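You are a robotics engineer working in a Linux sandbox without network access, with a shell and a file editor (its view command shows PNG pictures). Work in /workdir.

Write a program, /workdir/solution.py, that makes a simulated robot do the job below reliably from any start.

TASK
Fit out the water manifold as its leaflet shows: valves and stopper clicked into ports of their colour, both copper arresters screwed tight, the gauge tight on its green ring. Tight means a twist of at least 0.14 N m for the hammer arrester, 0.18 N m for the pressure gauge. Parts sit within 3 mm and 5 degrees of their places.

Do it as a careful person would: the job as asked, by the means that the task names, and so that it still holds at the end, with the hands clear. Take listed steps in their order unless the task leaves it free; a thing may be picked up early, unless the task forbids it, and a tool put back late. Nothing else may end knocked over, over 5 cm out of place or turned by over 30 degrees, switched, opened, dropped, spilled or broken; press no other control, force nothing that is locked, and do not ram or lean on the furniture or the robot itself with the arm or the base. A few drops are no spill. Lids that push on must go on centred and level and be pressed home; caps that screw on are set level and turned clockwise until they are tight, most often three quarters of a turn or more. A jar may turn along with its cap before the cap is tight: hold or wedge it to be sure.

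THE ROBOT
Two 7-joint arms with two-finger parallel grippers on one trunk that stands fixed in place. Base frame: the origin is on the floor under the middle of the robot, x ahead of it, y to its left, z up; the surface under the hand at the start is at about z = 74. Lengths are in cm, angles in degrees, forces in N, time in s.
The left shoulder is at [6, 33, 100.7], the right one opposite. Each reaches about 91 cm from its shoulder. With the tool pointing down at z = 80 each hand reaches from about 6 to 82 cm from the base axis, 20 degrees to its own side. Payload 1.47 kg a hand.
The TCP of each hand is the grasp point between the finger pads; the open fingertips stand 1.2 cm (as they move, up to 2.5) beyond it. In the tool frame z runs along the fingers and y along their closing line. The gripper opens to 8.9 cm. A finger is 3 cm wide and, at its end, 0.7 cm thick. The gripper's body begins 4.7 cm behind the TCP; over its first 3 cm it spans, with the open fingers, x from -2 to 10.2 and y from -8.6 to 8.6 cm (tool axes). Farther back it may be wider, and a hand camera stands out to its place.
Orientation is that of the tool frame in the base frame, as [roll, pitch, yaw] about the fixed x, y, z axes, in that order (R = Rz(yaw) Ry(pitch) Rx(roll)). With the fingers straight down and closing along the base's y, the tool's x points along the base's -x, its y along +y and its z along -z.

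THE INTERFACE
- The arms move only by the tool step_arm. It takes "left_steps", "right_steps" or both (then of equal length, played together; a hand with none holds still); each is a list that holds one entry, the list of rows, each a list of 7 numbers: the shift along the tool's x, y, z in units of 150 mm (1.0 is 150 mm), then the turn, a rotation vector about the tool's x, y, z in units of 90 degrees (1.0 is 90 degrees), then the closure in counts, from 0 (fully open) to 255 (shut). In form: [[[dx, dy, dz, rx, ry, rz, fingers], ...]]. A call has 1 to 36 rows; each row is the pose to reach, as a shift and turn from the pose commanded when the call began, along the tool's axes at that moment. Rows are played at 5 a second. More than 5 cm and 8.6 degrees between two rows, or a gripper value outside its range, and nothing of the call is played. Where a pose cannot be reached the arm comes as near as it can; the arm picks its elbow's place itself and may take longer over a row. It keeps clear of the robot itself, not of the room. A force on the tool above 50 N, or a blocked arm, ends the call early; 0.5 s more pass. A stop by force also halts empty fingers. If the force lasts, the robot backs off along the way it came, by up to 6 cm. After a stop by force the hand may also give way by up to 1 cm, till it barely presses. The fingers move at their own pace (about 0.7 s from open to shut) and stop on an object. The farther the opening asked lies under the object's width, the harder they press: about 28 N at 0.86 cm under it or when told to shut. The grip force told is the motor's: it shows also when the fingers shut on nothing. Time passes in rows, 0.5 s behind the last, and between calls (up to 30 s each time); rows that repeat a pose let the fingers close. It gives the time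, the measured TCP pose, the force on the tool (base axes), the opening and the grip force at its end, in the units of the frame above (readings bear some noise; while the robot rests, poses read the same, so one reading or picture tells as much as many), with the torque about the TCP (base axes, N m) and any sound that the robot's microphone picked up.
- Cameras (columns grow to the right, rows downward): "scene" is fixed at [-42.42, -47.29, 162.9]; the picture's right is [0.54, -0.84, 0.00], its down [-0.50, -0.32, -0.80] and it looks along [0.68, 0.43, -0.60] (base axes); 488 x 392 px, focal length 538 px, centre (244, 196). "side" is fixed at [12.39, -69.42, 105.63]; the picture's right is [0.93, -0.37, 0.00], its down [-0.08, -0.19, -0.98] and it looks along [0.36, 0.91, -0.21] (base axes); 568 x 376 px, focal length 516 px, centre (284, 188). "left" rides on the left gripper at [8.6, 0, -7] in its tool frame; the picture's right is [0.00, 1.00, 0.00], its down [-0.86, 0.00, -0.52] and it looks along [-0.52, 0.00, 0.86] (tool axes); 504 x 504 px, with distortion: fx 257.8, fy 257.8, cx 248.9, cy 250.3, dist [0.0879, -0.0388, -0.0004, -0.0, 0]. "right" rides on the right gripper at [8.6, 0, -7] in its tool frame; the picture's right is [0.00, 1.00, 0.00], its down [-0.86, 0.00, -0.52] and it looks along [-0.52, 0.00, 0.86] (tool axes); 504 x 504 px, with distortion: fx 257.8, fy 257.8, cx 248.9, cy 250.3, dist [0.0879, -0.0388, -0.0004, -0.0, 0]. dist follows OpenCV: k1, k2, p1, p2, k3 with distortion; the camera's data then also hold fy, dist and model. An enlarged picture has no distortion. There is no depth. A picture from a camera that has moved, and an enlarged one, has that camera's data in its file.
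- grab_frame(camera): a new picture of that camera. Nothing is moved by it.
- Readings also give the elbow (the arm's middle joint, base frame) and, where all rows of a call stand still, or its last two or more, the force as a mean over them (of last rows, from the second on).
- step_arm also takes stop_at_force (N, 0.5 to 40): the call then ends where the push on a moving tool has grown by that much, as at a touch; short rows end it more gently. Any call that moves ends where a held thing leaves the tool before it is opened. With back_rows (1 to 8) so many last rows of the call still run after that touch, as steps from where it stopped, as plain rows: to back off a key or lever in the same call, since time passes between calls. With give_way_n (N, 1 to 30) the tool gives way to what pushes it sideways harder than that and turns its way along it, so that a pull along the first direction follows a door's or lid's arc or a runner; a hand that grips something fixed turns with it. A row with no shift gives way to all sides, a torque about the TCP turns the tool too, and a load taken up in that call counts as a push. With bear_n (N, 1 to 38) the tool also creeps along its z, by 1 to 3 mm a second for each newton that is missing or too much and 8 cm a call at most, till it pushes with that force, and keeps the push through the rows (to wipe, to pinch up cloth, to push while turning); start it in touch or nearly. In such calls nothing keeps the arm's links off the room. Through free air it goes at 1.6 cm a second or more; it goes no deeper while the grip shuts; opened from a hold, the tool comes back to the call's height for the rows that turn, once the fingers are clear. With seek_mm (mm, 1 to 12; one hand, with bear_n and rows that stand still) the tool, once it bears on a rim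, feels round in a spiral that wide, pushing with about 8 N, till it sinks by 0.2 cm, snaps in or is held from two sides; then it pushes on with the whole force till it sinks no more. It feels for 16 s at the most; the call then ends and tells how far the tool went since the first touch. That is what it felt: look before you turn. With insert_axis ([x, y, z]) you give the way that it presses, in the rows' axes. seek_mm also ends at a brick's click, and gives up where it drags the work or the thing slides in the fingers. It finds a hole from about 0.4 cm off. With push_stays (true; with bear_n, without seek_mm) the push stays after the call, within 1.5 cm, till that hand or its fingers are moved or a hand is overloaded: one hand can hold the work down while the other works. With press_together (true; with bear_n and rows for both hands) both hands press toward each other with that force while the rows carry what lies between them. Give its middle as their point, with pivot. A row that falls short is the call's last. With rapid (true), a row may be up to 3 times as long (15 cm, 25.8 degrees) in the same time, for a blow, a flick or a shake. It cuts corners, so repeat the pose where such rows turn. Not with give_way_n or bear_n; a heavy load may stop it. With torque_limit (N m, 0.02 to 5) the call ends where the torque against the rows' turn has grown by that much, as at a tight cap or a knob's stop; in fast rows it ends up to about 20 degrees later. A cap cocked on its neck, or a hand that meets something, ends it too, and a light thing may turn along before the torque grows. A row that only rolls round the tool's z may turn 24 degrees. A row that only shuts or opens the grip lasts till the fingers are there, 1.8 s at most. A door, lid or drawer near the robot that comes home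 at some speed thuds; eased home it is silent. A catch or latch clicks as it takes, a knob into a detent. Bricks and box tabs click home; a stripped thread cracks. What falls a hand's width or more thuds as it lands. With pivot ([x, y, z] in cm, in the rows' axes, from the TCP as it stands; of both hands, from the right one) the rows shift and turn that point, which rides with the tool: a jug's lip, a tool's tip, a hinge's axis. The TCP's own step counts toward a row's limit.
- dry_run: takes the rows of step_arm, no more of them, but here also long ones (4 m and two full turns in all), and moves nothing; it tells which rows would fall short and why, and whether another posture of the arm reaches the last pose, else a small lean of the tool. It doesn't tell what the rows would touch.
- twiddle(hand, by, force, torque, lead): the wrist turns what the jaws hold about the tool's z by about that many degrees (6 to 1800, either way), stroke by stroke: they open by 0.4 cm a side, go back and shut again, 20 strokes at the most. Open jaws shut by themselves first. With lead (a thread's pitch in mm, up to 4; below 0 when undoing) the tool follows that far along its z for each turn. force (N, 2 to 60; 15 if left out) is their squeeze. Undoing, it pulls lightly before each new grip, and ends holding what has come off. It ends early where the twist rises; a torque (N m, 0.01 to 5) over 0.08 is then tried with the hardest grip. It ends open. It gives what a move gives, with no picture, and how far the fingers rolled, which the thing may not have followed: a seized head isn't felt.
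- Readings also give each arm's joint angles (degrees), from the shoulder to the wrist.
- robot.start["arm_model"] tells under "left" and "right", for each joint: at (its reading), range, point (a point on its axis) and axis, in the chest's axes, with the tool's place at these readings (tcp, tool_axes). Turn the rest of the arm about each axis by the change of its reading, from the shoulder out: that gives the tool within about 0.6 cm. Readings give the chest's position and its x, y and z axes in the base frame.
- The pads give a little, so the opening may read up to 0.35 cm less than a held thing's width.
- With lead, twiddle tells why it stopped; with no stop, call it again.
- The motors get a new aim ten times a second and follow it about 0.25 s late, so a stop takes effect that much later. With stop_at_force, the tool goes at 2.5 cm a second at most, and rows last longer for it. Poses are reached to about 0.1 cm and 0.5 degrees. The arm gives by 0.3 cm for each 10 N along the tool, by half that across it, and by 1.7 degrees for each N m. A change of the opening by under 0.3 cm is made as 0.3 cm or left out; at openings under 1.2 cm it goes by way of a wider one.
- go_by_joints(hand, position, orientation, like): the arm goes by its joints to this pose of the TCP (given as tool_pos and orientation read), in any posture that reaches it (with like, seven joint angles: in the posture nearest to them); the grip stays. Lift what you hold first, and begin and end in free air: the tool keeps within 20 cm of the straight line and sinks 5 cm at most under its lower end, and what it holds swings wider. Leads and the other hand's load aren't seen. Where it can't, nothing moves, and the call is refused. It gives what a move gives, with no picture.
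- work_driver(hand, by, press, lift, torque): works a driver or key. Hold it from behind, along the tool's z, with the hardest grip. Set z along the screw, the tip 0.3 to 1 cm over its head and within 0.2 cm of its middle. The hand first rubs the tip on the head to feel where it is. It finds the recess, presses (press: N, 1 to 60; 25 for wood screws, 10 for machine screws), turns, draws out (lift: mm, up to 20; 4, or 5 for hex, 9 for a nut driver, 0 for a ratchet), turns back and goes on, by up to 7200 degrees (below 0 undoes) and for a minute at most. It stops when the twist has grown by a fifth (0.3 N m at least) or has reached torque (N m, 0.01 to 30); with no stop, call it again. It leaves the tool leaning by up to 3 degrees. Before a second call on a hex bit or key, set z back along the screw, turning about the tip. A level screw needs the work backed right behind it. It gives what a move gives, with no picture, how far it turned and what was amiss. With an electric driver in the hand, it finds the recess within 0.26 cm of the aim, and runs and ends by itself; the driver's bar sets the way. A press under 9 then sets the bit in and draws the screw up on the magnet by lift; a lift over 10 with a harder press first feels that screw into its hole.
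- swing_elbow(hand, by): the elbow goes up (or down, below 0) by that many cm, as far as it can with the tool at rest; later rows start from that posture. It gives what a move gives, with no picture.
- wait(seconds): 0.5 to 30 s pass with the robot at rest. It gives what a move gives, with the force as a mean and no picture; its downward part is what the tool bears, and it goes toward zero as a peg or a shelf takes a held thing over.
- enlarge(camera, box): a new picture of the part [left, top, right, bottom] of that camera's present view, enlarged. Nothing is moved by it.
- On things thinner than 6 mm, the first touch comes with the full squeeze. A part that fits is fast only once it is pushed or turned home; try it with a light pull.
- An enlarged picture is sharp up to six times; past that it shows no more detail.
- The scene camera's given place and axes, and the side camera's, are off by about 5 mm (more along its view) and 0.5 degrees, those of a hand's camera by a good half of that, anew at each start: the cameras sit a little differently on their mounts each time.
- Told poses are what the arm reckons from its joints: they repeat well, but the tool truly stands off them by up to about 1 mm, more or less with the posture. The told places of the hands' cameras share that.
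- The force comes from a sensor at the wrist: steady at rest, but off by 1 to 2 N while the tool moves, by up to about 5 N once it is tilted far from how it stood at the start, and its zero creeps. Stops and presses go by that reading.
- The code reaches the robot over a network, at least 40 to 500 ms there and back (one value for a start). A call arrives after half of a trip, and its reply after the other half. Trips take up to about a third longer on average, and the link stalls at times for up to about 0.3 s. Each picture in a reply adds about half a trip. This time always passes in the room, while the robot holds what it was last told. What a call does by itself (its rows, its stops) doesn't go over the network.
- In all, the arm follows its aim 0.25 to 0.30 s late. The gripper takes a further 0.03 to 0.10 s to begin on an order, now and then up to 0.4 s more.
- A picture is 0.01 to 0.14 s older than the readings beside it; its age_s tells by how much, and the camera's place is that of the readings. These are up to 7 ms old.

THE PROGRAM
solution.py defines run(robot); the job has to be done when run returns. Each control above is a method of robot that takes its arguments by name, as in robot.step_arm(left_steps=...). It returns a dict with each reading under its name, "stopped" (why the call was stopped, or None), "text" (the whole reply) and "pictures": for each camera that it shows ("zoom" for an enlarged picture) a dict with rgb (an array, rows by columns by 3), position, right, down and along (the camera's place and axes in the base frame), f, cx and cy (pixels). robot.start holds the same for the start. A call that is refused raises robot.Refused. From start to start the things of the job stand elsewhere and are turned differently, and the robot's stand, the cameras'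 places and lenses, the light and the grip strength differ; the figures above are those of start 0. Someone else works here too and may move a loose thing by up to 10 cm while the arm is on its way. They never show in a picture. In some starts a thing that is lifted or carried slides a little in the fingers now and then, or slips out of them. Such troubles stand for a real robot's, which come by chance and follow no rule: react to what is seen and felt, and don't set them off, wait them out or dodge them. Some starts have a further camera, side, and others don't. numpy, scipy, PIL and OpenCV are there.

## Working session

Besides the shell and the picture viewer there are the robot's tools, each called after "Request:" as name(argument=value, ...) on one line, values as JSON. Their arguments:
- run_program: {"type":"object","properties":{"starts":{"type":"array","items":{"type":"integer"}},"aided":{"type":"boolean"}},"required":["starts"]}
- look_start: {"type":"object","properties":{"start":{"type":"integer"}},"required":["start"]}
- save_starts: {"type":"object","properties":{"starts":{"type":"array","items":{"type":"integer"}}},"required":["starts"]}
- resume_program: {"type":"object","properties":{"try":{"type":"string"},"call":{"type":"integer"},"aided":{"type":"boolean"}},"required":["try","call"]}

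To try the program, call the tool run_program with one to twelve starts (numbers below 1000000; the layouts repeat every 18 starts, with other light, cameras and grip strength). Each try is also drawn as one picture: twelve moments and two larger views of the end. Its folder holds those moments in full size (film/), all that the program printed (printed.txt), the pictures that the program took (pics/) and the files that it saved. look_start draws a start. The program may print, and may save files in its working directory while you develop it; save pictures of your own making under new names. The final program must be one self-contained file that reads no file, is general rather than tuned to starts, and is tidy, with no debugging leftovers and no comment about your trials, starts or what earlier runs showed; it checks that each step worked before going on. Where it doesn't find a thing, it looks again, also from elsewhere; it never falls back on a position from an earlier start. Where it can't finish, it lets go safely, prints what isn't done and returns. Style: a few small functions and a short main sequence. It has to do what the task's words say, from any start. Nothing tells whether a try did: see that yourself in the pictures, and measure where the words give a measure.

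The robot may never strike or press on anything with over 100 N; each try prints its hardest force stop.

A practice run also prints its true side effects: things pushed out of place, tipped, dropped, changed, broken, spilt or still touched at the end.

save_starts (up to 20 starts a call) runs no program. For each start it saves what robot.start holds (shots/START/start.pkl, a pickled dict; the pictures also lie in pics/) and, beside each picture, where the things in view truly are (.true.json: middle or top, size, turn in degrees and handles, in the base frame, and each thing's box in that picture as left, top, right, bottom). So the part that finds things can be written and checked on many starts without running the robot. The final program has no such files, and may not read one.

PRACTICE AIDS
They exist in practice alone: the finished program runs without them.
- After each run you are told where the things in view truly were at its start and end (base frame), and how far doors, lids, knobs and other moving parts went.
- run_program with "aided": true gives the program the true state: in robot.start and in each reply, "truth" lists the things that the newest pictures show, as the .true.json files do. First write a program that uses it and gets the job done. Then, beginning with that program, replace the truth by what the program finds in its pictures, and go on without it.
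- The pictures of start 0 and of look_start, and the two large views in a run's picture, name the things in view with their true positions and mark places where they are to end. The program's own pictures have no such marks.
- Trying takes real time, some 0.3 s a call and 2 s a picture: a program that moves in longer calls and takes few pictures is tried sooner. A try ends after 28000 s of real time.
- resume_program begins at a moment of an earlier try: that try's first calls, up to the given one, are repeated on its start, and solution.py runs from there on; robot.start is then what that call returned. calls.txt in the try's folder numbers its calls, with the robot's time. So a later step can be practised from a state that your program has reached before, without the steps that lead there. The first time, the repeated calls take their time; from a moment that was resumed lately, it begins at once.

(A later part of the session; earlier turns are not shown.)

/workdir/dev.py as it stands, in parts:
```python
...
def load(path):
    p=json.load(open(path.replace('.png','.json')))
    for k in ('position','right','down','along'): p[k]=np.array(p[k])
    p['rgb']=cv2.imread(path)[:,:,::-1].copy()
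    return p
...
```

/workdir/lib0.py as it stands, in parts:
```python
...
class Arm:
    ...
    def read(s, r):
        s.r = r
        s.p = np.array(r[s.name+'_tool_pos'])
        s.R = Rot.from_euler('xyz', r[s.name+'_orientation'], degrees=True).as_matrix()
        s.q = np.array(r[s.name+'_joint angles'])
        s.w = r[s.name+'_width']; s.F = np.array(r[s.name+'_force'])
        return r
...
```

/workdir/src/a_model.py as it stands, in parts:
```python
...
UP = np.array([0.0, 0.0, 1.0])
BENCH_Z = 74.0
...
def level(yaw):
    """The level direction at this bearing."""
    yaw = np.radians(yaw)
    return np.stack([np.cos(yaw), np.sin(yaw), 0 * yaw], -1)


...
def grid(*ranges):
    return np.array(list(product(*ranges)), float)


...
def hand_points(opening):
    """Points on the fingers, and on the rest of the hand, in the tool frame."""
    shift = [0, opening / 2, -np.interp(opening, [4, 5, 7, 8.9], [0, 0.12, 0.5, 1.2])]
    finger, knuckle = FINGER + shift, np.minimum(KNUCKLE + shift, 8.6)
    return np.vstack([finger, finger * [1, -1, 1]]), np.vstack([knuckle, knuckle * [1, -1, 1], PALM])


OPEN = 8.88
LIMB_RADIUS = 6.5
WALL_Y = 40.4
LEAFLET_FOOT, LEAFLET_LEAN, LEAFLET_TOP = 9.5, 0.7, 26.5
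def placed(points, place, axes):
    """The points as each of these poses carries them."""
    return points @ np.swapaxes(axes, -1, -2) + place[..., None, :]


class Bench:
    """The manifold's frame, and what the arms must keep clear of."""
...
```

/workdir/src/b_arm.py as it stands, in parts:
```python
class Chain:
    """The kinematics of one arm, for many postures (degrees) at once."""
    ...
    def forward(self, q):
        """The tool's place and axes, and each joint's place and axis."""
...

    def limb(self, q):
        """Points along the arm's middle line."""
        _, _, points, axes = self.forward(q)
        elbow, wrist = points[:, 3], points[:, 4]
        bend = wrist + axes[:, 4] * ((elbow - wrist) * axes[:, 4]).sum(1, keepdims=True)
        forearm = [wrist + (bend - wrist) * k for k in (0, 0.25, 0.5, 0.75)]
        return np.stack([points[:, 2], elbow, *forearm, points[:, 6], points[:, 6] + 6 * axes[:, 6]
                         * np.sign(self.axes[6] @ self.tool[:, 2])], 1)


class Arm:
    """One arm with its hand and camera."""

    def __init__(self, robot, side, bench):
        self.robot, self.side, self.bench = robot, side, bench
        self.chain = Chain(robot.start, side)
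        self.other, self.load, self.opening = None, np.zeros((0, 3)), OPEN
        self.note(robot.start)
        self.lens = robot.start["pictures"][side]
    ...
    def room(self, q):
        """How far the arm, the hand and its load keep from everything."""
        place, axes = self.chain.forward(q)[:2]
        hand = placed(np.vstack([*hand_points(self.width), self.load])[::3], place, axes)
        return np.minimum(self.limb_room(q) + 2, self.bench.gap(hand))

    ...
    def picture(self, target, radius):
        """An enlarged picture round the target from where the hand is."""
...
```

View /workdir/tmp/m.png

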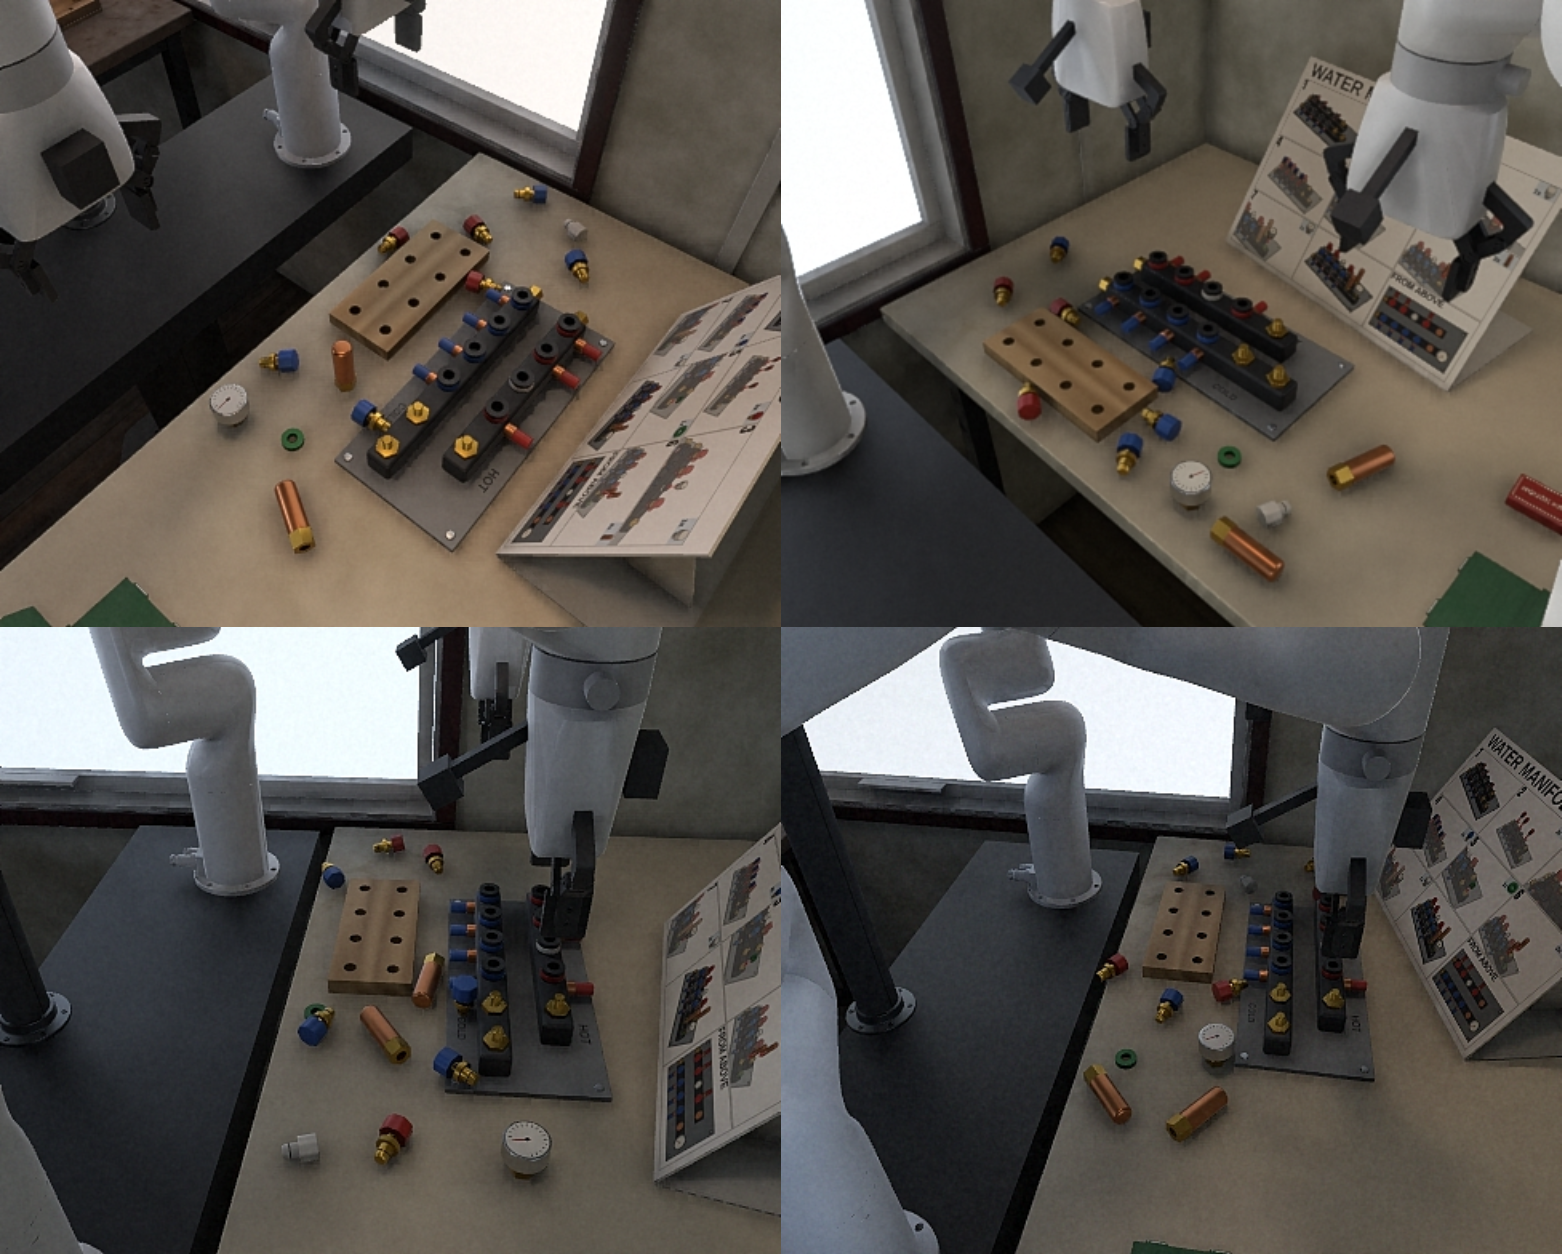

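```bash
cd /workdir; grep -n -i -m3 -A1 "blocked\|limit" runs/016_start19/calls.txt | cut -c1-400; sed -n 100,103p runs/016_start19/calls.txt | cut -c1-300; cat > t1.py <<'EOF'
exec(open('src/a_model.py').read()+open('src/b_arm.py').read())
import pickle,time
np.set_printoptions(precision=2,suppress=True,linewidth=160)
st=pickle.load(open('shots/0/start.pkl','rb'))
c=Chain(st,'left')
def show(tag,q):
    p,R,P,A=c.forward(np.array([q],float)); print(tag,'tcp',p[0],'x',R[0,:,0],'z',R[0,:,2]); 
    for i in (2,3,4,6): print('  J',i+1,P[0,i],A[0,i])
    print('  ax6',A[0,5]); h=placed(np.vstack(hand_points(8.88)),p,R)[0]; print('  hand max y',h[h[:,1].argmax()])
show('B blocked off5',[-16,-1,0,140,48,66,-136])
show('ok off0',[-6,-8,0,139,36,59,-117])
show('ok off0',[-34,-40,0,171,36,80,-141])
show('ok off0',[-5,43,0,74,35,92,-134])
a,b=np.array([-10,3,0,117,0,60,-70]),np.array([-17,-46,0,158,0,68,-17]); show('A force',a+(b-a)*.53)
a,b=np.array([-12,-19,0,140,0,59,-42]),np.array([-10,15,0,99,5,80,18]); show('C blocked',a+(b-a)*.7)
show('ok',[-12,-65,0,167,-15,75,-98]);show('ok',[-21,-53,0,161,0,72,-141]);show('ok',[-21,-50,0,160,0,70,-51])
EOF
python3 t1.py
```

```text
100 135.9 s go_by_joints
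101 137.0 s step_arm
102 138.9 s go_by_joints
103 139.2 s enlarge
B blocked off5 tcp [43.05 28.55 87.99] x [ 0.01 -0.71  0.71] z [ 0.   -0.71 -0.71]
  J 3 [  5.52  32.83 130.01] [ 0.02  0.   -1.  ]
  J 4 [ 10.57  34.28 130.09] [-0.28  0.96 -0.  ]
  J 5 [ 37.79  42.09 109.34] [-0.63 -0.18  0.75]
  J 7 [43.05 39.13 98.59] [-0.    0.71  0.71]
  ax6 [-0.72  0.49 -0.49]
  hand max y [48.22 41.85 95.9 ]
ok off0 tcp [44.29 26.8  90.71] x [ 0.02 -0.86  0.51] z [-0.01 -0.51 -0.86]
  J 3 [  1.96  32.54 129.73] [ 0.14  0.01 -0.99]
  J 4 [  7.13  33.09 130.45] [-0.1   0.99 -0.  ]
  J 5 [ 37.89  36.32 113.84] [-0.75 -0.08  0.66]
  J 7 [ 44.49  34.41 103.61] [0.01 0.51 0.86]
  ax6 [-0.47  0.76 -0.44]
  hand max y [ 49.62  37.73 101.6 ]
ok off0 tcp [24.19 28.93 88.17] x [-0.01 -0.72  0.7 ] z [-0.   -0.7  -0.72]
  J 3 [ -9.6   22.44 123.16] [ 0.53  0.36 -0.77]
  J 4 [ -6.27  24.69 126.53] [-0.56  0.83 -0.  ]
  J 5 [ 19.38  41.99 109.92] [-0.63 -0.42  0.66]
  J 7 [24.2  39.4  98.88] [0.   0.7  0.72]
  ax6 [-0.77  0.46 -0.44]
  hand max y [19.03 42.17 96.21]
ok off0 tcp [61.64 23.48 88.67] x [-0.37 -0.61  0.7 ] z [-0.35 -0.61 -0.71]
  J 3 [ 25.92  34.71 122.14] [-0.68 -0.06 -0.73]
  J 4 [ 29.74  35.05 118.55] [-0.09  1.   -0.  ]
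  J 5 [ 63.65  38.01 109.92] [-0.89 -0.08  0.45]
  J 7 [66.9  32.56 99.36] [0.35 0.61 0.71]
  ax6 [-0.33  0.79 -0.51]
  hand max y [63.84 37.54 96.66]
A force tcp [40.23 41.31 97.16] x [ 0.88 -0.47  0.  ] z [ 0.  0. -1.]
  J 3 [ -5.1   30.26 127.69] [ 0.38  0.09 -0.92]
  J 4 [ -0.4   31.41 129.73] [-0.24  0.97 -0.  ]
  J 5 [ 32.84  39.52 121.84] [-0.88 -0.21  0.43]
  J 7 [ 40.23  41.31 112.14] [-0. -0.  1.]
  ax6 [-0.24  0.97  0.  ]
  hand max y [ 42.71  49.74 103.35]
C blocked tcp [50.65 39.98 95.79] x [ 0.97  0.2  -0.17] z [-0.16 -0.09 -0.98]
  J 3 [  8.42  33.42 129.91] [-0.08 -0.02 -1.  ]
  J 4 [ 13.56  34.39 129.47] [-0.18  0.98 -0.  ]
  J 5 [ 47.15  40.67 121.36] [-0.88 -0.17  0.44]
  J 7 [ 52.98  41.31 110.53] [0.16 0.09 0.98]
  ax6 [-0.21  0.98 -0.05]
  hand max y [ 51.55  49.28 101.1 ]
ok tcp [24.22 42.62 94.8 ] x [ 0.01 -0.97 -0.26] z [ 0.01  0.26 -0.97]
  J 3 [-19.97  27.45 113.1 ] [ 0.89  0.19 -0.42]
  J 4 [-17.79  27.91 117.85] [-0.21  0.98  0.  ]
  J 5 [ 16.55  35.21 118.32] [-0.96 -0.2   0.21]
  J 7 [ 24.13  38.78 109.28] [-0.01 -0.26  0.97]
  ax6 [-0.15  0.96  0.25]
  hand max y [ 27.12  45.8  104.35]
ok tcp [26.86 40.97 94.65] x [-0.5  -0.87 -0.  ] z [ 0.  0. -1.]
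  J 3 [-15.84  24.58 118.35] [ 0.75  0.29 -0.6 ]
  J 4 [-12.88  25.72 122.54] [-0.36  0.93 -0.  ]
  J 5 [ 19.76  38.25 119.33] [-0.89 -0.34  0.31]
  J 7 [ 26.86  40.97 109.63] [-0. -0.  1.]
  ax6 [-0.36  0.93  0.  ]
  hand max y [ 27.01  47.23 103.05]
ok tcp [27.84 41.34 94.46] x [ 0.87 -0.5   0.  ] z [ 0.  0. -1.]
  J 3 [-14.95  24.93 119.55] [ 0.72  0.27 -0.64]
  J 4 [-11.79  26.14 123.57] [-0.36  0.93 -0.  ]
  J 5 [ 20.73  38.62 119.14] [-0.88 -0.34  0.34]
  J 7 [ 27.83  41.34 109.44] [-0. -0.  1.]
  ax6 [-0.36  0.93  0.  ]
  hand max y [ 30.58  49.68 100.66]
```

```bash
cd /workdir; python3 - <<'EOF'
import re
s=open('src/b_arm.py').read()
a=s.index('    def limb(self, q):'); b=s.index('class Arm:')
s=s[:a]+'''    def limb(self, q):
        """Middles of balls that cover the arm from the elbow to the hand."""
        _, tool, points, axes = self.forward(q)
        elbow, wrist = points[:, 3], points[:, 4]
        bend = wrist + axes[:, 4] * ((elbow - wrist) * axes[:, 4]).sum(1, keepdims=True)
        balls = [points[:, 2], (wrist + 3 * bend) / 4, points[:, 6], points[:, 6] - 10 * tool[..., 2]]
        for side in (-4, 4):
            balls += [elbow + side * axes[:, 3] / 2, wrist + side * axes[:, 5], (2 * wrist + bend) / 3 + side * axes[:, 5]]
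        return np.stack(balls, 1)


'''+s[b:]
s=s.replace('''        hand = placed(np.vstack([*hand_points(self.width), self.load])[::3], place, axes)
''','''        fingers, body = hand_points(self.width)
        hand = placed(np.vstack([fingers[::4], body, self.load]), place, axes)
''')
open('src/b_arm.py','w').write(s)
s=open('src/a_model.py').read()
s=s.replace('LIMB_RADIUS = 6.5','LIMB_RADIUS = 6.0').replace('WALL_Y = 40.4','WALL_Y = 39.7')
open('src/a_model.py','w').write(s)
EOF
cat > data.py <<'EOF'
import pickle,glob,cv2,numpy as np
def get(n):
    d=pickle.load(open(sorted(glob.glob(f'runs/*_start{n}/data.pkl'))[-1],'rb'))
    for l in d['log']: l['pic']['rgb']=cv2.imdecode(l['pic']['rgb'],1)
    return d
def sheet(ims,out='tmp/m.png',cols=4,size=400,labels=None):
    t=[cv2.resize(np.ascontiguousarray(i[:,:,::-1]),(size,size),interpolation=cv2.INTER_AREA if i.shape[0]>size else cv2.INTER_NEAREST) for i in ims]
    for k,l in enumerate(labels or []): cv2.putText(t[k],str(l),(3,14),0,.45,(0,255,255),1)
    while len(t)%cols: t.append(t[0]*0)
    cv2.imwrite(out,np.vstack([np.hstack(t[k:k+cols]) for k in range(0,len(t),cols)]))
np.set_printoptions(precision=2,suppress=True,linewidth=170)
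EOF
python3 -c "
from data import *
d=get(18); L=d['log']
sheet([l['pic']['rgb'] for l in L if l['tag']=='calib'][:6],cols=3,size=504)
print({k:v for k,v in L[2]['pic'].items() if k!='rgb'},L[2]['box'])
"
```

```text
{'position': array([ 41.73,   4.29, 109.85]), 'right': array([0.87, 0.5 , 0.  ]), 'down': array([ 0.48, -0.83,  0.28]), 'along': array([ 0.14, -0.24, -0.96]), 'f': 549.0, 'cx': 76.9, 'cy': 402.7, 'age_s': 0.025} [213, 54, 457, 298]
```

View /workdir/tmp/m.png

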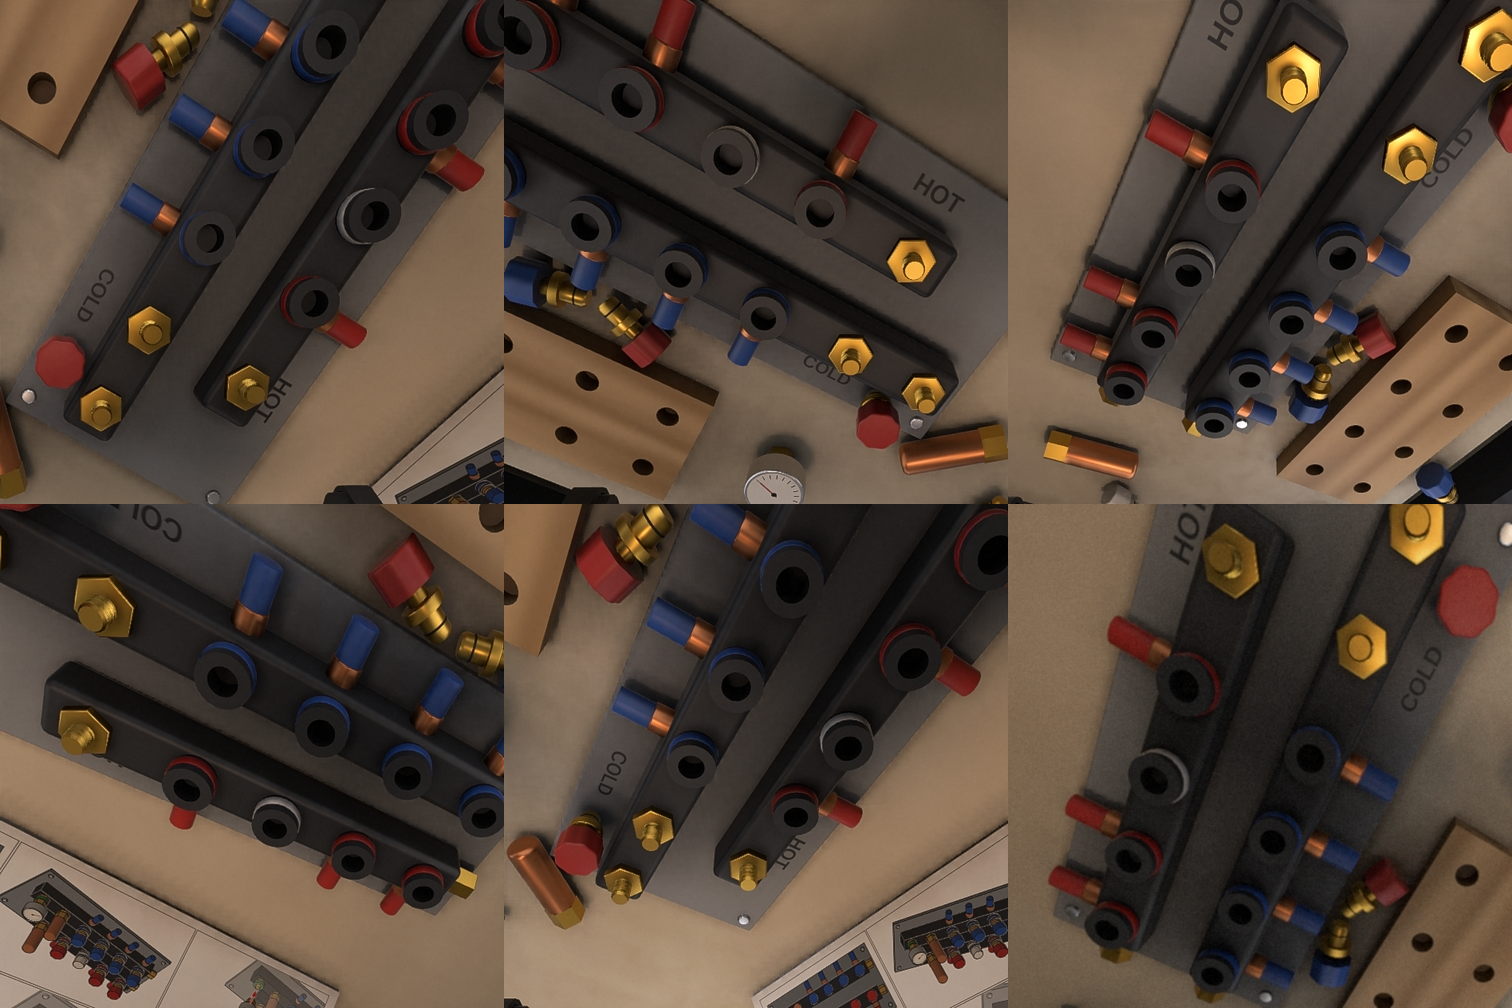

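```bash
cd /workdir; python3 -c "
from data import *
ims=[];lab=[]
for n in range(18,27):
    d=get(n); L=d['log']
    s=[l for l in L if l['tag'][0]=='part' and 'stopper' in l['tag'][1]]
    g=[l for l in L if l['tag'][0]=='part' and 'gauge' in l['tag'][1]]
    for l in (s[:2]+g[:1]+[None]*3)[:3]:
        if l is None: continue
        ims.append(l['pic']['rgb']); lab.append(f'{n} {l[\"hand\"]}')
sheet(ims[:24],cols=6,size=270,labels=lab[:24])
"
```

```text
(no output)
```

View /workdir/tmp/m.png

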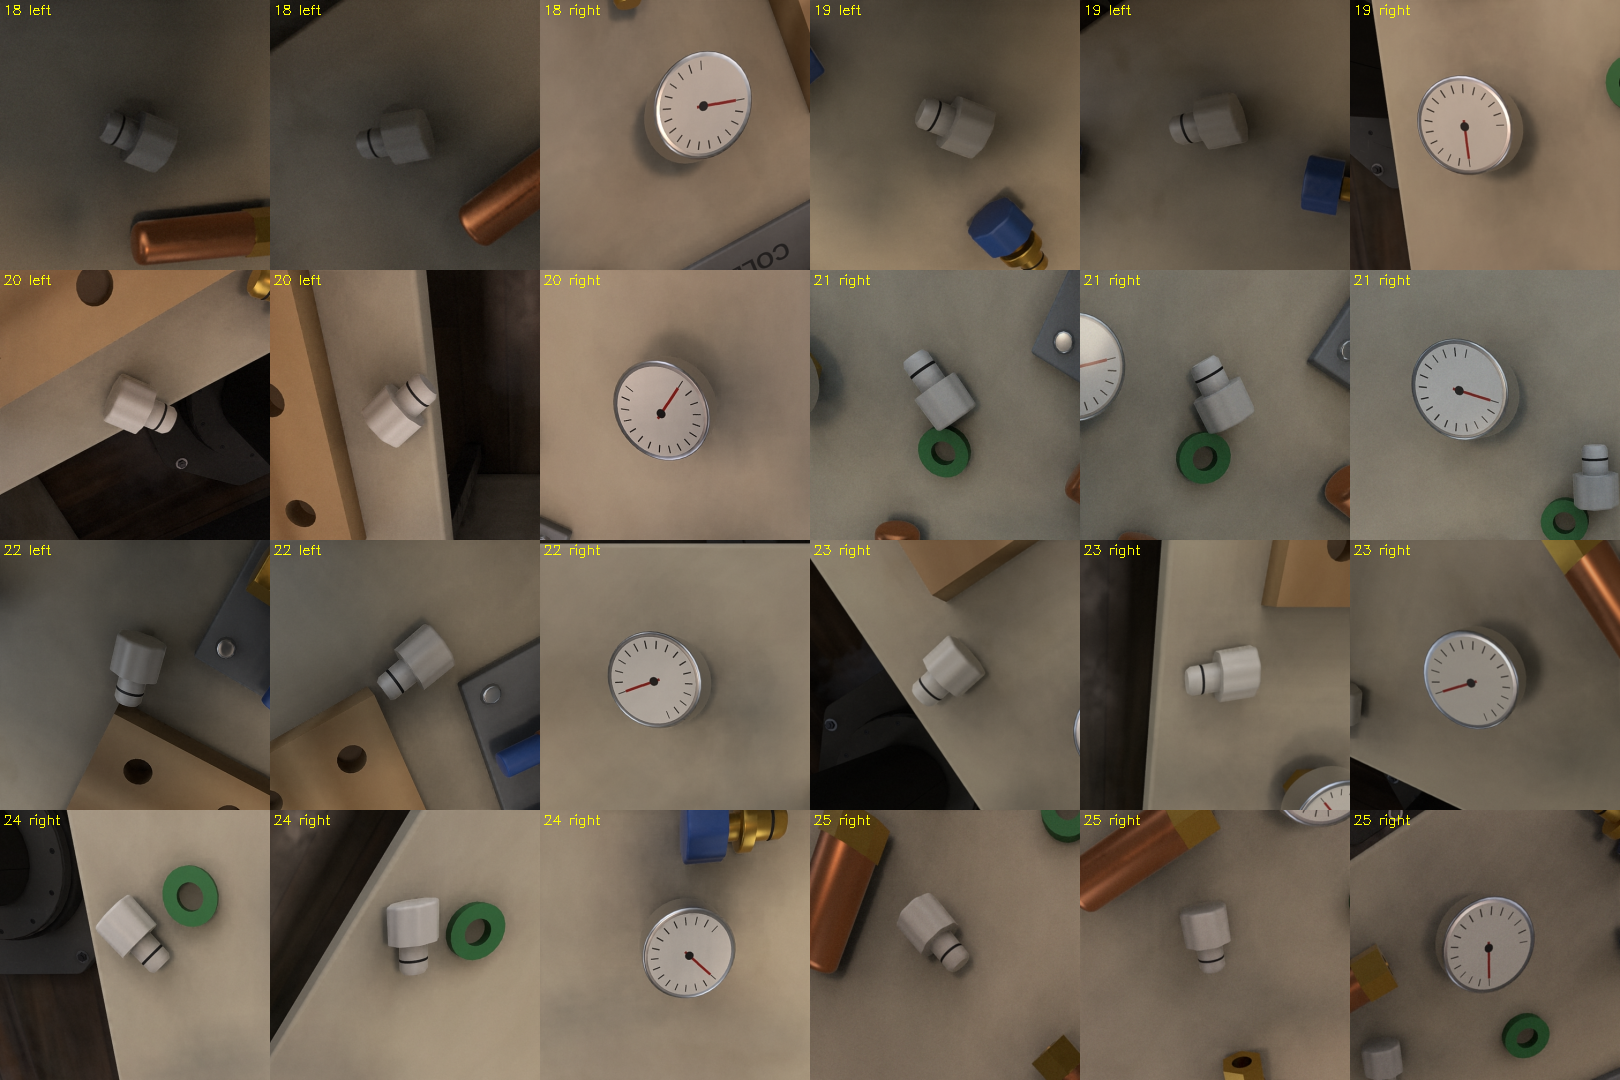

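```bash
cd /workdir; cat > t4.py <<'EOF'
from data import *
import matplotlib
EOF
python3 t4.py 2>&1 | tail -1; cat > t4.py <<'EOF'
from data import *
def proj(p,P):
    d=np.atleast_2d(P)-p['position']; z=d@p['along']; return np.stack([p['cx']+p['f']*(d@p['right'])/z,p['cy']+p['f']*(d@p['down'])/z],-1)
rows={}
for n in range(18,27):
    if n==24: continue
    d=get(n); o=d['origin']
    for hand in ('left','right'):
        S={}
        for l in d['log']:
            if l['hand']!=hand or l['tag']=='start': continue
            im=np.log(cv2.GaussianBlur(l['pic']['rgb'].astype(np.float32),(0,0),1.5)+4)
            def samp(k,P):
                for u,v in proj(l['pic'],np.array(P,float)):
                    if 5<u<498 and 5<v<400: S.setdefault(k,[]).append(im[int(v),int(u)])
            samp('bench',[o+[x,y,0] for x,y in ((11,0),(11,8),(11,-8),(3,-22),(-10,-25),(-20,-15),(-5,28),(-20,28),(-12,-15))])
            samp('wood',[o+[-17.7,8.9+y,2.1] for y in (-5,0,5)])
            samp('plate',[o+[x,y,.8] for x,y in ((3,-14),(0,-15),(6.5,-6))])
            samp('blue',[o+[-7.3,y,2.5] for y in (-2.25,2.95,8.15,13.35)])
            samp('red',[o+[7.3,y,2.5] for y in (-2.25,8.15,13.35)])
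            samp('brass',[o+[x,y,5] for x,y in ((-3.4,-13.35),(-3.4,-8.05),(3.4,-8.05))])
            for t in d['truth']:
                c=np.array(t['centre'])
                if 'arrester' in t['name']: samp('copper',[c])
                if 'stopper' in t['name']: samp('stop',[c+[0,0,.5]])
                if 'gauge' in t['name']: samp('dial',[c+[.8,.3,2.2],c+[-.8,.3,2.2]])
                if 'ring' in t['name']: samp('green',[c+[1,0,.4],c+[-1,0,.4],c+[0,1,.4]])
        b=np.median(S['bench'],0)
        print(n,hand,'bench',np.exp(b).round(),end=' ')
        for k,v in S.items():
            v=np.array(v)-b; rows.setdefault(k,[]).append(np.stack([v[:,0]-v[:,1],v[:,2]-v[:,1],v.max(1)],1))
        print()
for k,v in rows.items():
    v=np.vstack(v); print(f'{k:7}',len(v),'r-g',np.percentile(v[:,0],[5,25,50,75,95]),'b-g',np.percentile(v[:,1],[5,25,50,75,95]),'max',np.percentile(v[:,2],[5,50,95]))
EOF
python3 t4.py
```

```text
ModuleNotFoundError: No module named 'matplotlib'
18 left bench [123. 103.  83.] 
18 right bench [135. 112.  92.] 
19 left bench [133. 111.  88.] 
19 right bench [128. 105.  85.] 
20 left bench [117.  92.  77.] 
20 right bench [133. 112.  94.] 
21 left bench [119. 111.  96.] 
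21 right bench [125. 116.  98.] 
22 left bench [121. 109.  93.] 
22 right bench [140. 120. 101.] 
23 left bench [119.  95.  80.] 
23 right bench [116. 102.  84.] 
25 left bench [125. 108.  90.] 
25 right bench [117. 100.  82.] 
26 left bench [129. 104.  83.] 
26 right bench [147. 120.  96.] 
bench   457 r-g [-0.08 -0.04 -0.01  0.02  0.21] b-g [-0.28 -0.03 -0.    0.02  0.08] max [-0.34  0.02  0.24]
plate   214 r-g [-0.13 -0.1  -0.09 -0.07 -0.  ] b-g [0.09 0.11 0.13 0.16 0.18] max [-0.97 -0.15  0.07]
blue    439 r-g [-0.57 -0.51 -0.42 -0.35 -0.19] b-g [0.42 0.61 0.67 0.72 0.77] max [-0.42  0.02  0.25]
red     234 r-g [0.58 0.88 0.97 1.06 1.15] b-g [-0.02  0.03  0.06  0.09  0.14] max [-0.67 -0.16  0.02]
brass   259 r-g [0.02 0.11 0.15 0.17 0.22] b-g [-0.99 -0.82 -0.75 -0.67 -0.51] max [-0.5  -0.03  0.65]
copper  84 r-g [0.29 0.34 0.38 0.4  0.42] b-g [-0.46 -0.35 -0.32 -0.28 -0.22] max [-0.52 -0.13  0.55]
wood    147 r-g [0.03 0.07 0.09 0.11 0.15] b-g [-0.2  -0.17 -0.15 -0.12 -0.08] max [-0.17  0.08  0.23]
stop    40 r-g [-0.12 -0.1  -0.08 -0.06 -0.05] b-g [0.08 0.1  0.13 0.14 0.16] max [-0.33  0.16  0.47]
green   134 r-g [-0.74 -0.7  -0.66 -0.33 -0.03] b-g [-0.35 -0.33 -0.3  -0.16  0.01] max [-0.86 -0.23 -0.01]
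dial    74 r-g [-0.11 -0.09 -0.08 -0.07  0.  ] b-g [0.1  0.11 0.12 0.14 0.16] max [0.31 0.51 0.65]
```

```bash
cd /workdir/src
cat > c_see.py <<'EOF'


TINTS = {"red": (0.97, 0.06), "blue": (-0.45, 0.67), "green": (-0.68, -0.31), "brass": (0.15, -0.75),
         "copper": (0.38, -0.32), "wood": (0.09, -0.15), "pale": (-0.08, 0.125)}


def blur(image, sigma):
    return cv2.GaussianBlur(image, (0, 0), sigma)


def chroma(rgb):
    """Red and blue against green, as logarithms: these hardly change with shade."""
    log = np.log(blur(rgb.astype(np.float32), 1.2) + 4)
    return log[..., ::2] - log[..., 1:2]


def tint_maps(rgb, bench_colour):
    """How much each pixel shows each tint, judged against the bench's colour nearby."""
    colour, bright = chroma(rgb) - np.float32(bench_colour), np.clip(rgb.max(2) / np.float32(20) - 1, 0, 1)
    benchlike = (bright * np.exp(-(colour ** 2).sum(2) / 0.01))[..., None]
    wide = lambda image: cv2.resize(blur(image[::8, ::8], 10), rgb.shape[1::-1]).reshape(image.shape)
    colour -= wide(colour * benchlike) / (wide(benchlike) + 0.02)
    maps = {}
    for name, (a, b) in TINTS.items():
        size = np.hypot(a, b)
        along, across = np.moveaxis(colour @ np.float32([[a, -b], [b, a]]) / np.float32(size ** 2), 2, 0)
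        maps[name] = bright * np.clip(4 * along - 1.3, 0, 1) * np.clip(6 - 2 * along, 0, 1) \
            * np.exp(-(across / (0.35 * np.maximum(along, 0.1) + 0.03 / size)) ** 2).astype(np.float32)
    return maps


def edge_map(rgb):
    """Thin edges, each with its normal as a vector of twice the angle."""
    log = blur(np.log(rgb.astype(np.float32) + 25), 1.4)
    across, down = (cv2.Sobel(log, cv2.CV_32F, *order) * 1000 for order in ((1, 0), (0, 1)))
    noise = max(np.median(np.hypot(across, down).max(2)), 22)
    thin = cv2.Canny(across.astype(np.int16), down.astype(np.int16), 2 * noise, 3.2 * noise, L2gradient=True) > 0
    normal = np.dstack([(across ** 2 - down ** 2).sum(2), 2 * (across * down).sum(2)])
    return thin[..., None] * normal / (np.linalg.norm(normal, axis=2, keepdims=True) + 1e-6)


class View:
    """A picture, its camera, and the tints and edges that it shows."""

    def __init__(self, picture, bench_colour=None, error=np.zeros(6)):
        self.rgb, self.f, self.centre = picture["rgb"], picture["f"], np.array([picture["cx"], picture["cy"]])
        self.told = np.array(picture["position"]), np.column_stack([picture[k] for k in ("right", "down", "along")])
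        self.correct(error)
        if bench_colour is None:
            bench_colour = np.median(chroma(self.rgb)[self.rgb.max(2) >= np.median(self.rgb.max(2))], axis=0)
        self.tints, self.edges, self.blurred = tint_maps(self.rgb, bench_colour), edge_map(self.rgb), {}

    def correct(self, error):
        """Shifts and turns the camera from its told place by the error of its mount."""
        place, axes = self.told
        self.eye, self.axes = place + axes @ error[:3], axes @ Rotation.from_rotvec(error[3:], degrees=True).as_matrix()

    def pixels(self, points):
        local = (points - self.eye) @ self.axes
        return self.f * local[..., :2] / np.maximum(local[..., 2:], 0.1) + self.centre - 0.5

    def read(self, name, sigma, pixels, outside=0.0):
        """A tint, or the edges, blurred by sigma, at these pixels."""
        if (name, sigma) not in self.blurred:
            image = self.edges * np.float32(2.5 * sigma) if name == "edges" else self.tints[name]
            self.blurred[name, sigma] = blur(image, sigma)
        where = pixels.reshape(-1, pixels.shape[-2], 2).astype(np.float32)
        values = cv2.remap(self.blurred[name, sigma], where, None, cv2.INTER_LINEAR, borderValue=[outside] * 2)
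        return values.reshape(pixels.shape[:-1] + values.shape[2:])

    def edge_match(self, pixels, runs, sigma):
        """How well edges at these pixels go along these runs, from -1 to 1."""
        x, y = np.moveaxis(runs, -1, 0)
        normal = self.read("edges", sigma, pixels)
        return np.clip((normal[..., 0] * (y * y - x * x) - normal[..., 1] * 2 * x * y) / (x * x + y * y + 1e-9), -1, 1)


def circle(radius, height, count):
    """Points round the z axis, and the way that the circle runs at each."""
    yaw = (np.arange(count) + 0.5) * 360 / count
    return radius * level(yaw) + height * UP, level(yaw + 90)


def find_manifold(views, bench):
    """Sets the bench's frame roughly from the pipes and studs. Returns how well they were seen."""
    xs, ys = np.arange(15, 100, 0.5), np.arange(-50, 55, 0.5)
    plane = grid(ys, xs, [0])[:, [1, 0, 2]].reshape(len(ys), len(xs), 3)
    seen = {tint: np.mean([view.read(tint, 0.5 * view.f / np.linalg.norm(view.eye - plane.mean((0, 1)) - BENCH_Z * UP),
                                     view.pixels(plane + (BENCH_Z + marks[0][2]) * UP)) for view in views], 0)
            for tint, marks in LANDMARKS.items()}
    best = 0
    for yaw in range(-180, 180, 2):
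        turn = Rotation.from_euler("z", yaw, degrees=True)
        score = np.mean([np.sqrt(np.roll(seen[tint], np.round(-2 * mark[1::-1]).astype(int), (0, 1)))
                         for tint, marks in LANDMARKS.items() for mark in turn.apply(marks)], 0)
        if score.max() > best:
            best, bench.yaw, bench.origin = score.max(), yaw, plane.reshape(-1, 3)[score.argmax()] + BENCH_Z * UP
    return best


def sight_port(view, top, window):
    """The pixel at which the top of the port near there shows, and how clear it is."""
    points, runs = (np.vstack(v) for v in zip(circle(PORT_RADIUS, 0, 40), circle(BORE_RADIUS, 0, 24)))
    pixels = view.pixels(top + points)
    shifts = grid(*[np.linspace(-1, 1, 21) * window * view.f / np.linalg.norm(top - view.eye)] * 2)
    score = view.edge_match(pixels + shifts[:, None], view.pixels(top + points + 0.01 * runs) - pixels, 1.2).mean(1)
    return view.pixels(top) + shifts[score.argmax()], score.max()


def calibrate(views, bench):
    """Fits the manifold's frame and each hand camera's mounting error to the ports in its views.

    Returns the errors, one row for each list of views, and the share of the ports that agree."""
    def apply(x):
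        bench.origin, bench.yaw = x[:3], x[3]
        for group, error in zip(views, x[4:].reshape(-1, 6)):
            for view in group:
                view.correct(error)
        return bench.place(PORT_TOPS)

    def misses(x):
        tops = apply(x)
        return np.concatenate([(view.pixels(tops[k]) - pixel) * 30 / view.f for view, k, pixel in sightings]
                              + [(x[4:].reshape(-1, 6) * 0.05).ravel()])

    x = np.r_[bench.origin, bench.yaw, np.zeros(6 * len(views))]
    for window in (1.0, 0.5, 0.2):
        tops = apply(x)
        found = [(view, k, *sight_port(view, top, window)) for group in views for view in group for k, top in enumerate(tops)]
        sightings = [(view, k, pixel) for view, k, pixel, score in found if score > 0.3]
        x = least_squares(misses, x, loss="cauchy", f_scale=window / 4).x
    agree = np.abs(misses(x)[:2 * len(sightings)]).reshape(-1, 2).max(1) < 0.15
    return x[4:].reshape(-1, 6), agree.sum() / len(found), np.sqrt(np.mean(misses(x)[:2*len(sightings)].reshape(-1,2)[agree]**2))
EOF
cat >> a_model.py <<'EOF'


COLD, HOT = -3.4, 3.4
PORT_YS = (-2.25, 2.95, 8.15, 13.35)
PORT_RADIUS, BORE_RADIUS = 1.36, 0.72
PORT_TOPS = grid((COLD, HOT), PORT_YS, [5.6])
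STUD_FEET = np.array([[COLD, -13.35, 4.6], [COLD, -8.05, 4.6], [HOT, -8.05, 4.6]])
LANDMARKS = {"blue": grid([-7.3], PORT_YS, [2.4]), "red": grid([7.3], np.delete(PORT_YS, 1), [2.4]),
             "brass": STUD_FEET + 0.3 * UP}
EOF
cd ..; cat > t5.py <<'EOF'
from data import *
import time
exec(''.join(open('src/'+f).read() for f in ('a_model.py','b_arm.py','c_see.py')))
for n in range(18,27):
    d=get(n); L=d['log']; b=Bench(); t=time.time()
    v0=[View(l['pic']) for l in L if l['tag']=='start']
    s=find_manifold(v0,b); print(n,'start',round(s,2),b.origin-d['origin'],b.yaw,end=' | ')
    V=[[View(l['pic']) for l in L if l['tag']=='calib' and l['hand']==h] for h in ('left','right')]
    s=find_manifold(V[0]+V[1],b); print('calib',round(s,2),b.origin-d['origin'],b.yaw,end=' | ')
    e,a,r=calibrate(V,b); print(b.origin-d['origin'],round(b.yaw,2),round(a,2),round(r,3),e.ravel(),round(time.time()-t,1))
EOF
python3 t5.py
```

```text
18 start 0.75 [ 0.  -0.1  0. ] 0 | calib 0.75 [0.  0.4 0. ] 0 | [-0.01  0.07 -0.  ] 0.13 0.91 0.038 [ 0.19 -0.26  0.21  0.41  0.01  0.28 -0.34  0.45  0.3  -0.15 -0.01 -0.19] 2.3
19 start 0.89 [-0.5 -0.1  0. ] 0 | calib 0.81 [ 0.  -0.1  0. ] 0 | [ 0.02  0.14 -0.2 ] -0.11 0.86 0.043 [ 0.06  0.29  0.47  0.48 -0.31  0.05  0.11  0.3   0.2   0.3   0.12  0.16] 2.2
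20 start 0.86 [0.5 0.4 0. ] 0 | calib 0.82 [ 0.  -0.1  0. ] 0 | [-0.    0.09  0.04] 0.01 0.94 0.025 [-0.13 -0.24  0.06  0.34  0.01 -0.11 -0.01 -0.31  0.1  -0.04 -0.23 -0.  ] 2.1
21 start 0.85 [ 0.  -0.1  0. ] 0 | calib 0.83 [ 0.  -0.1  0. ] 0 | [-0.04  0.01 -0.22] -0.15 0.94 0.04 [-0.1  -0.21  0.71  0.01  0.06 -0.06  0.12  0.33  0.3   0.01 -0.1   0.28] 2.1
22 start 0.87 [ 0.  -0.1  0. ] 0 | calib 0.82 [ 0.  -0.1  0. ] 0 | [-0.06 -0.01 -0.11] 0.09 0.91 0.038 [-0.12  0.15  0.28  0.26  0.01 -0.4   0.16 -0.45 -0.43 -0.11  0.04  0.16] 2.3
23 start 0.83 [ 0.5 -0.1  0. ] 0 | calib 0.84 [ 0.  -0.1  0. ] 0 | [ 0.05  0.03 -0.07] -0.03 0.95 0.022 [ 0.08  0.01  0.75  0.27  0.08  0.1  -0.22 -0.11 -0.11  0.27  0.21 -0.19] 2.1
24 start 0.64 [14.5  4.9  0. ] 0 | calib 0.5 [15.   4.9  0. ] 0 | [15.06  5.1  -0.02] 0.05 0.22 0.017 [-0.55  0.45 -0.58 -0.19  0.69  0.23 -0.16  0.09 -0.05 -0.05  0.07  0.08] 2.0
25 start 0.84 [ 0.  -0.6  0. ] 0 | calib 0.82 [ 0.  -0.1  0. ] 0 | [ 0.01 -0.03 -0.06] 0.1 0.94 0.024 [ 0.19  0.04 -0.09  0.06  0.05 -0.11  0.34  0.27 -0.72 -0.13  0.12 -0.12] 2.1
26 start 0.84 [ 0.  -0.1  0. ] 0 | calib 0.82 [ 0.  -0.1  0. ] 0 | [-0.03  0.08  0.19] 0.08 0.91 0.05 [-0.12 -0.22 -0.72 -0.35  0.46 -0.06 -0.05  0.39 -0.34 -0.23  0.19  0.43] 2.3
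```

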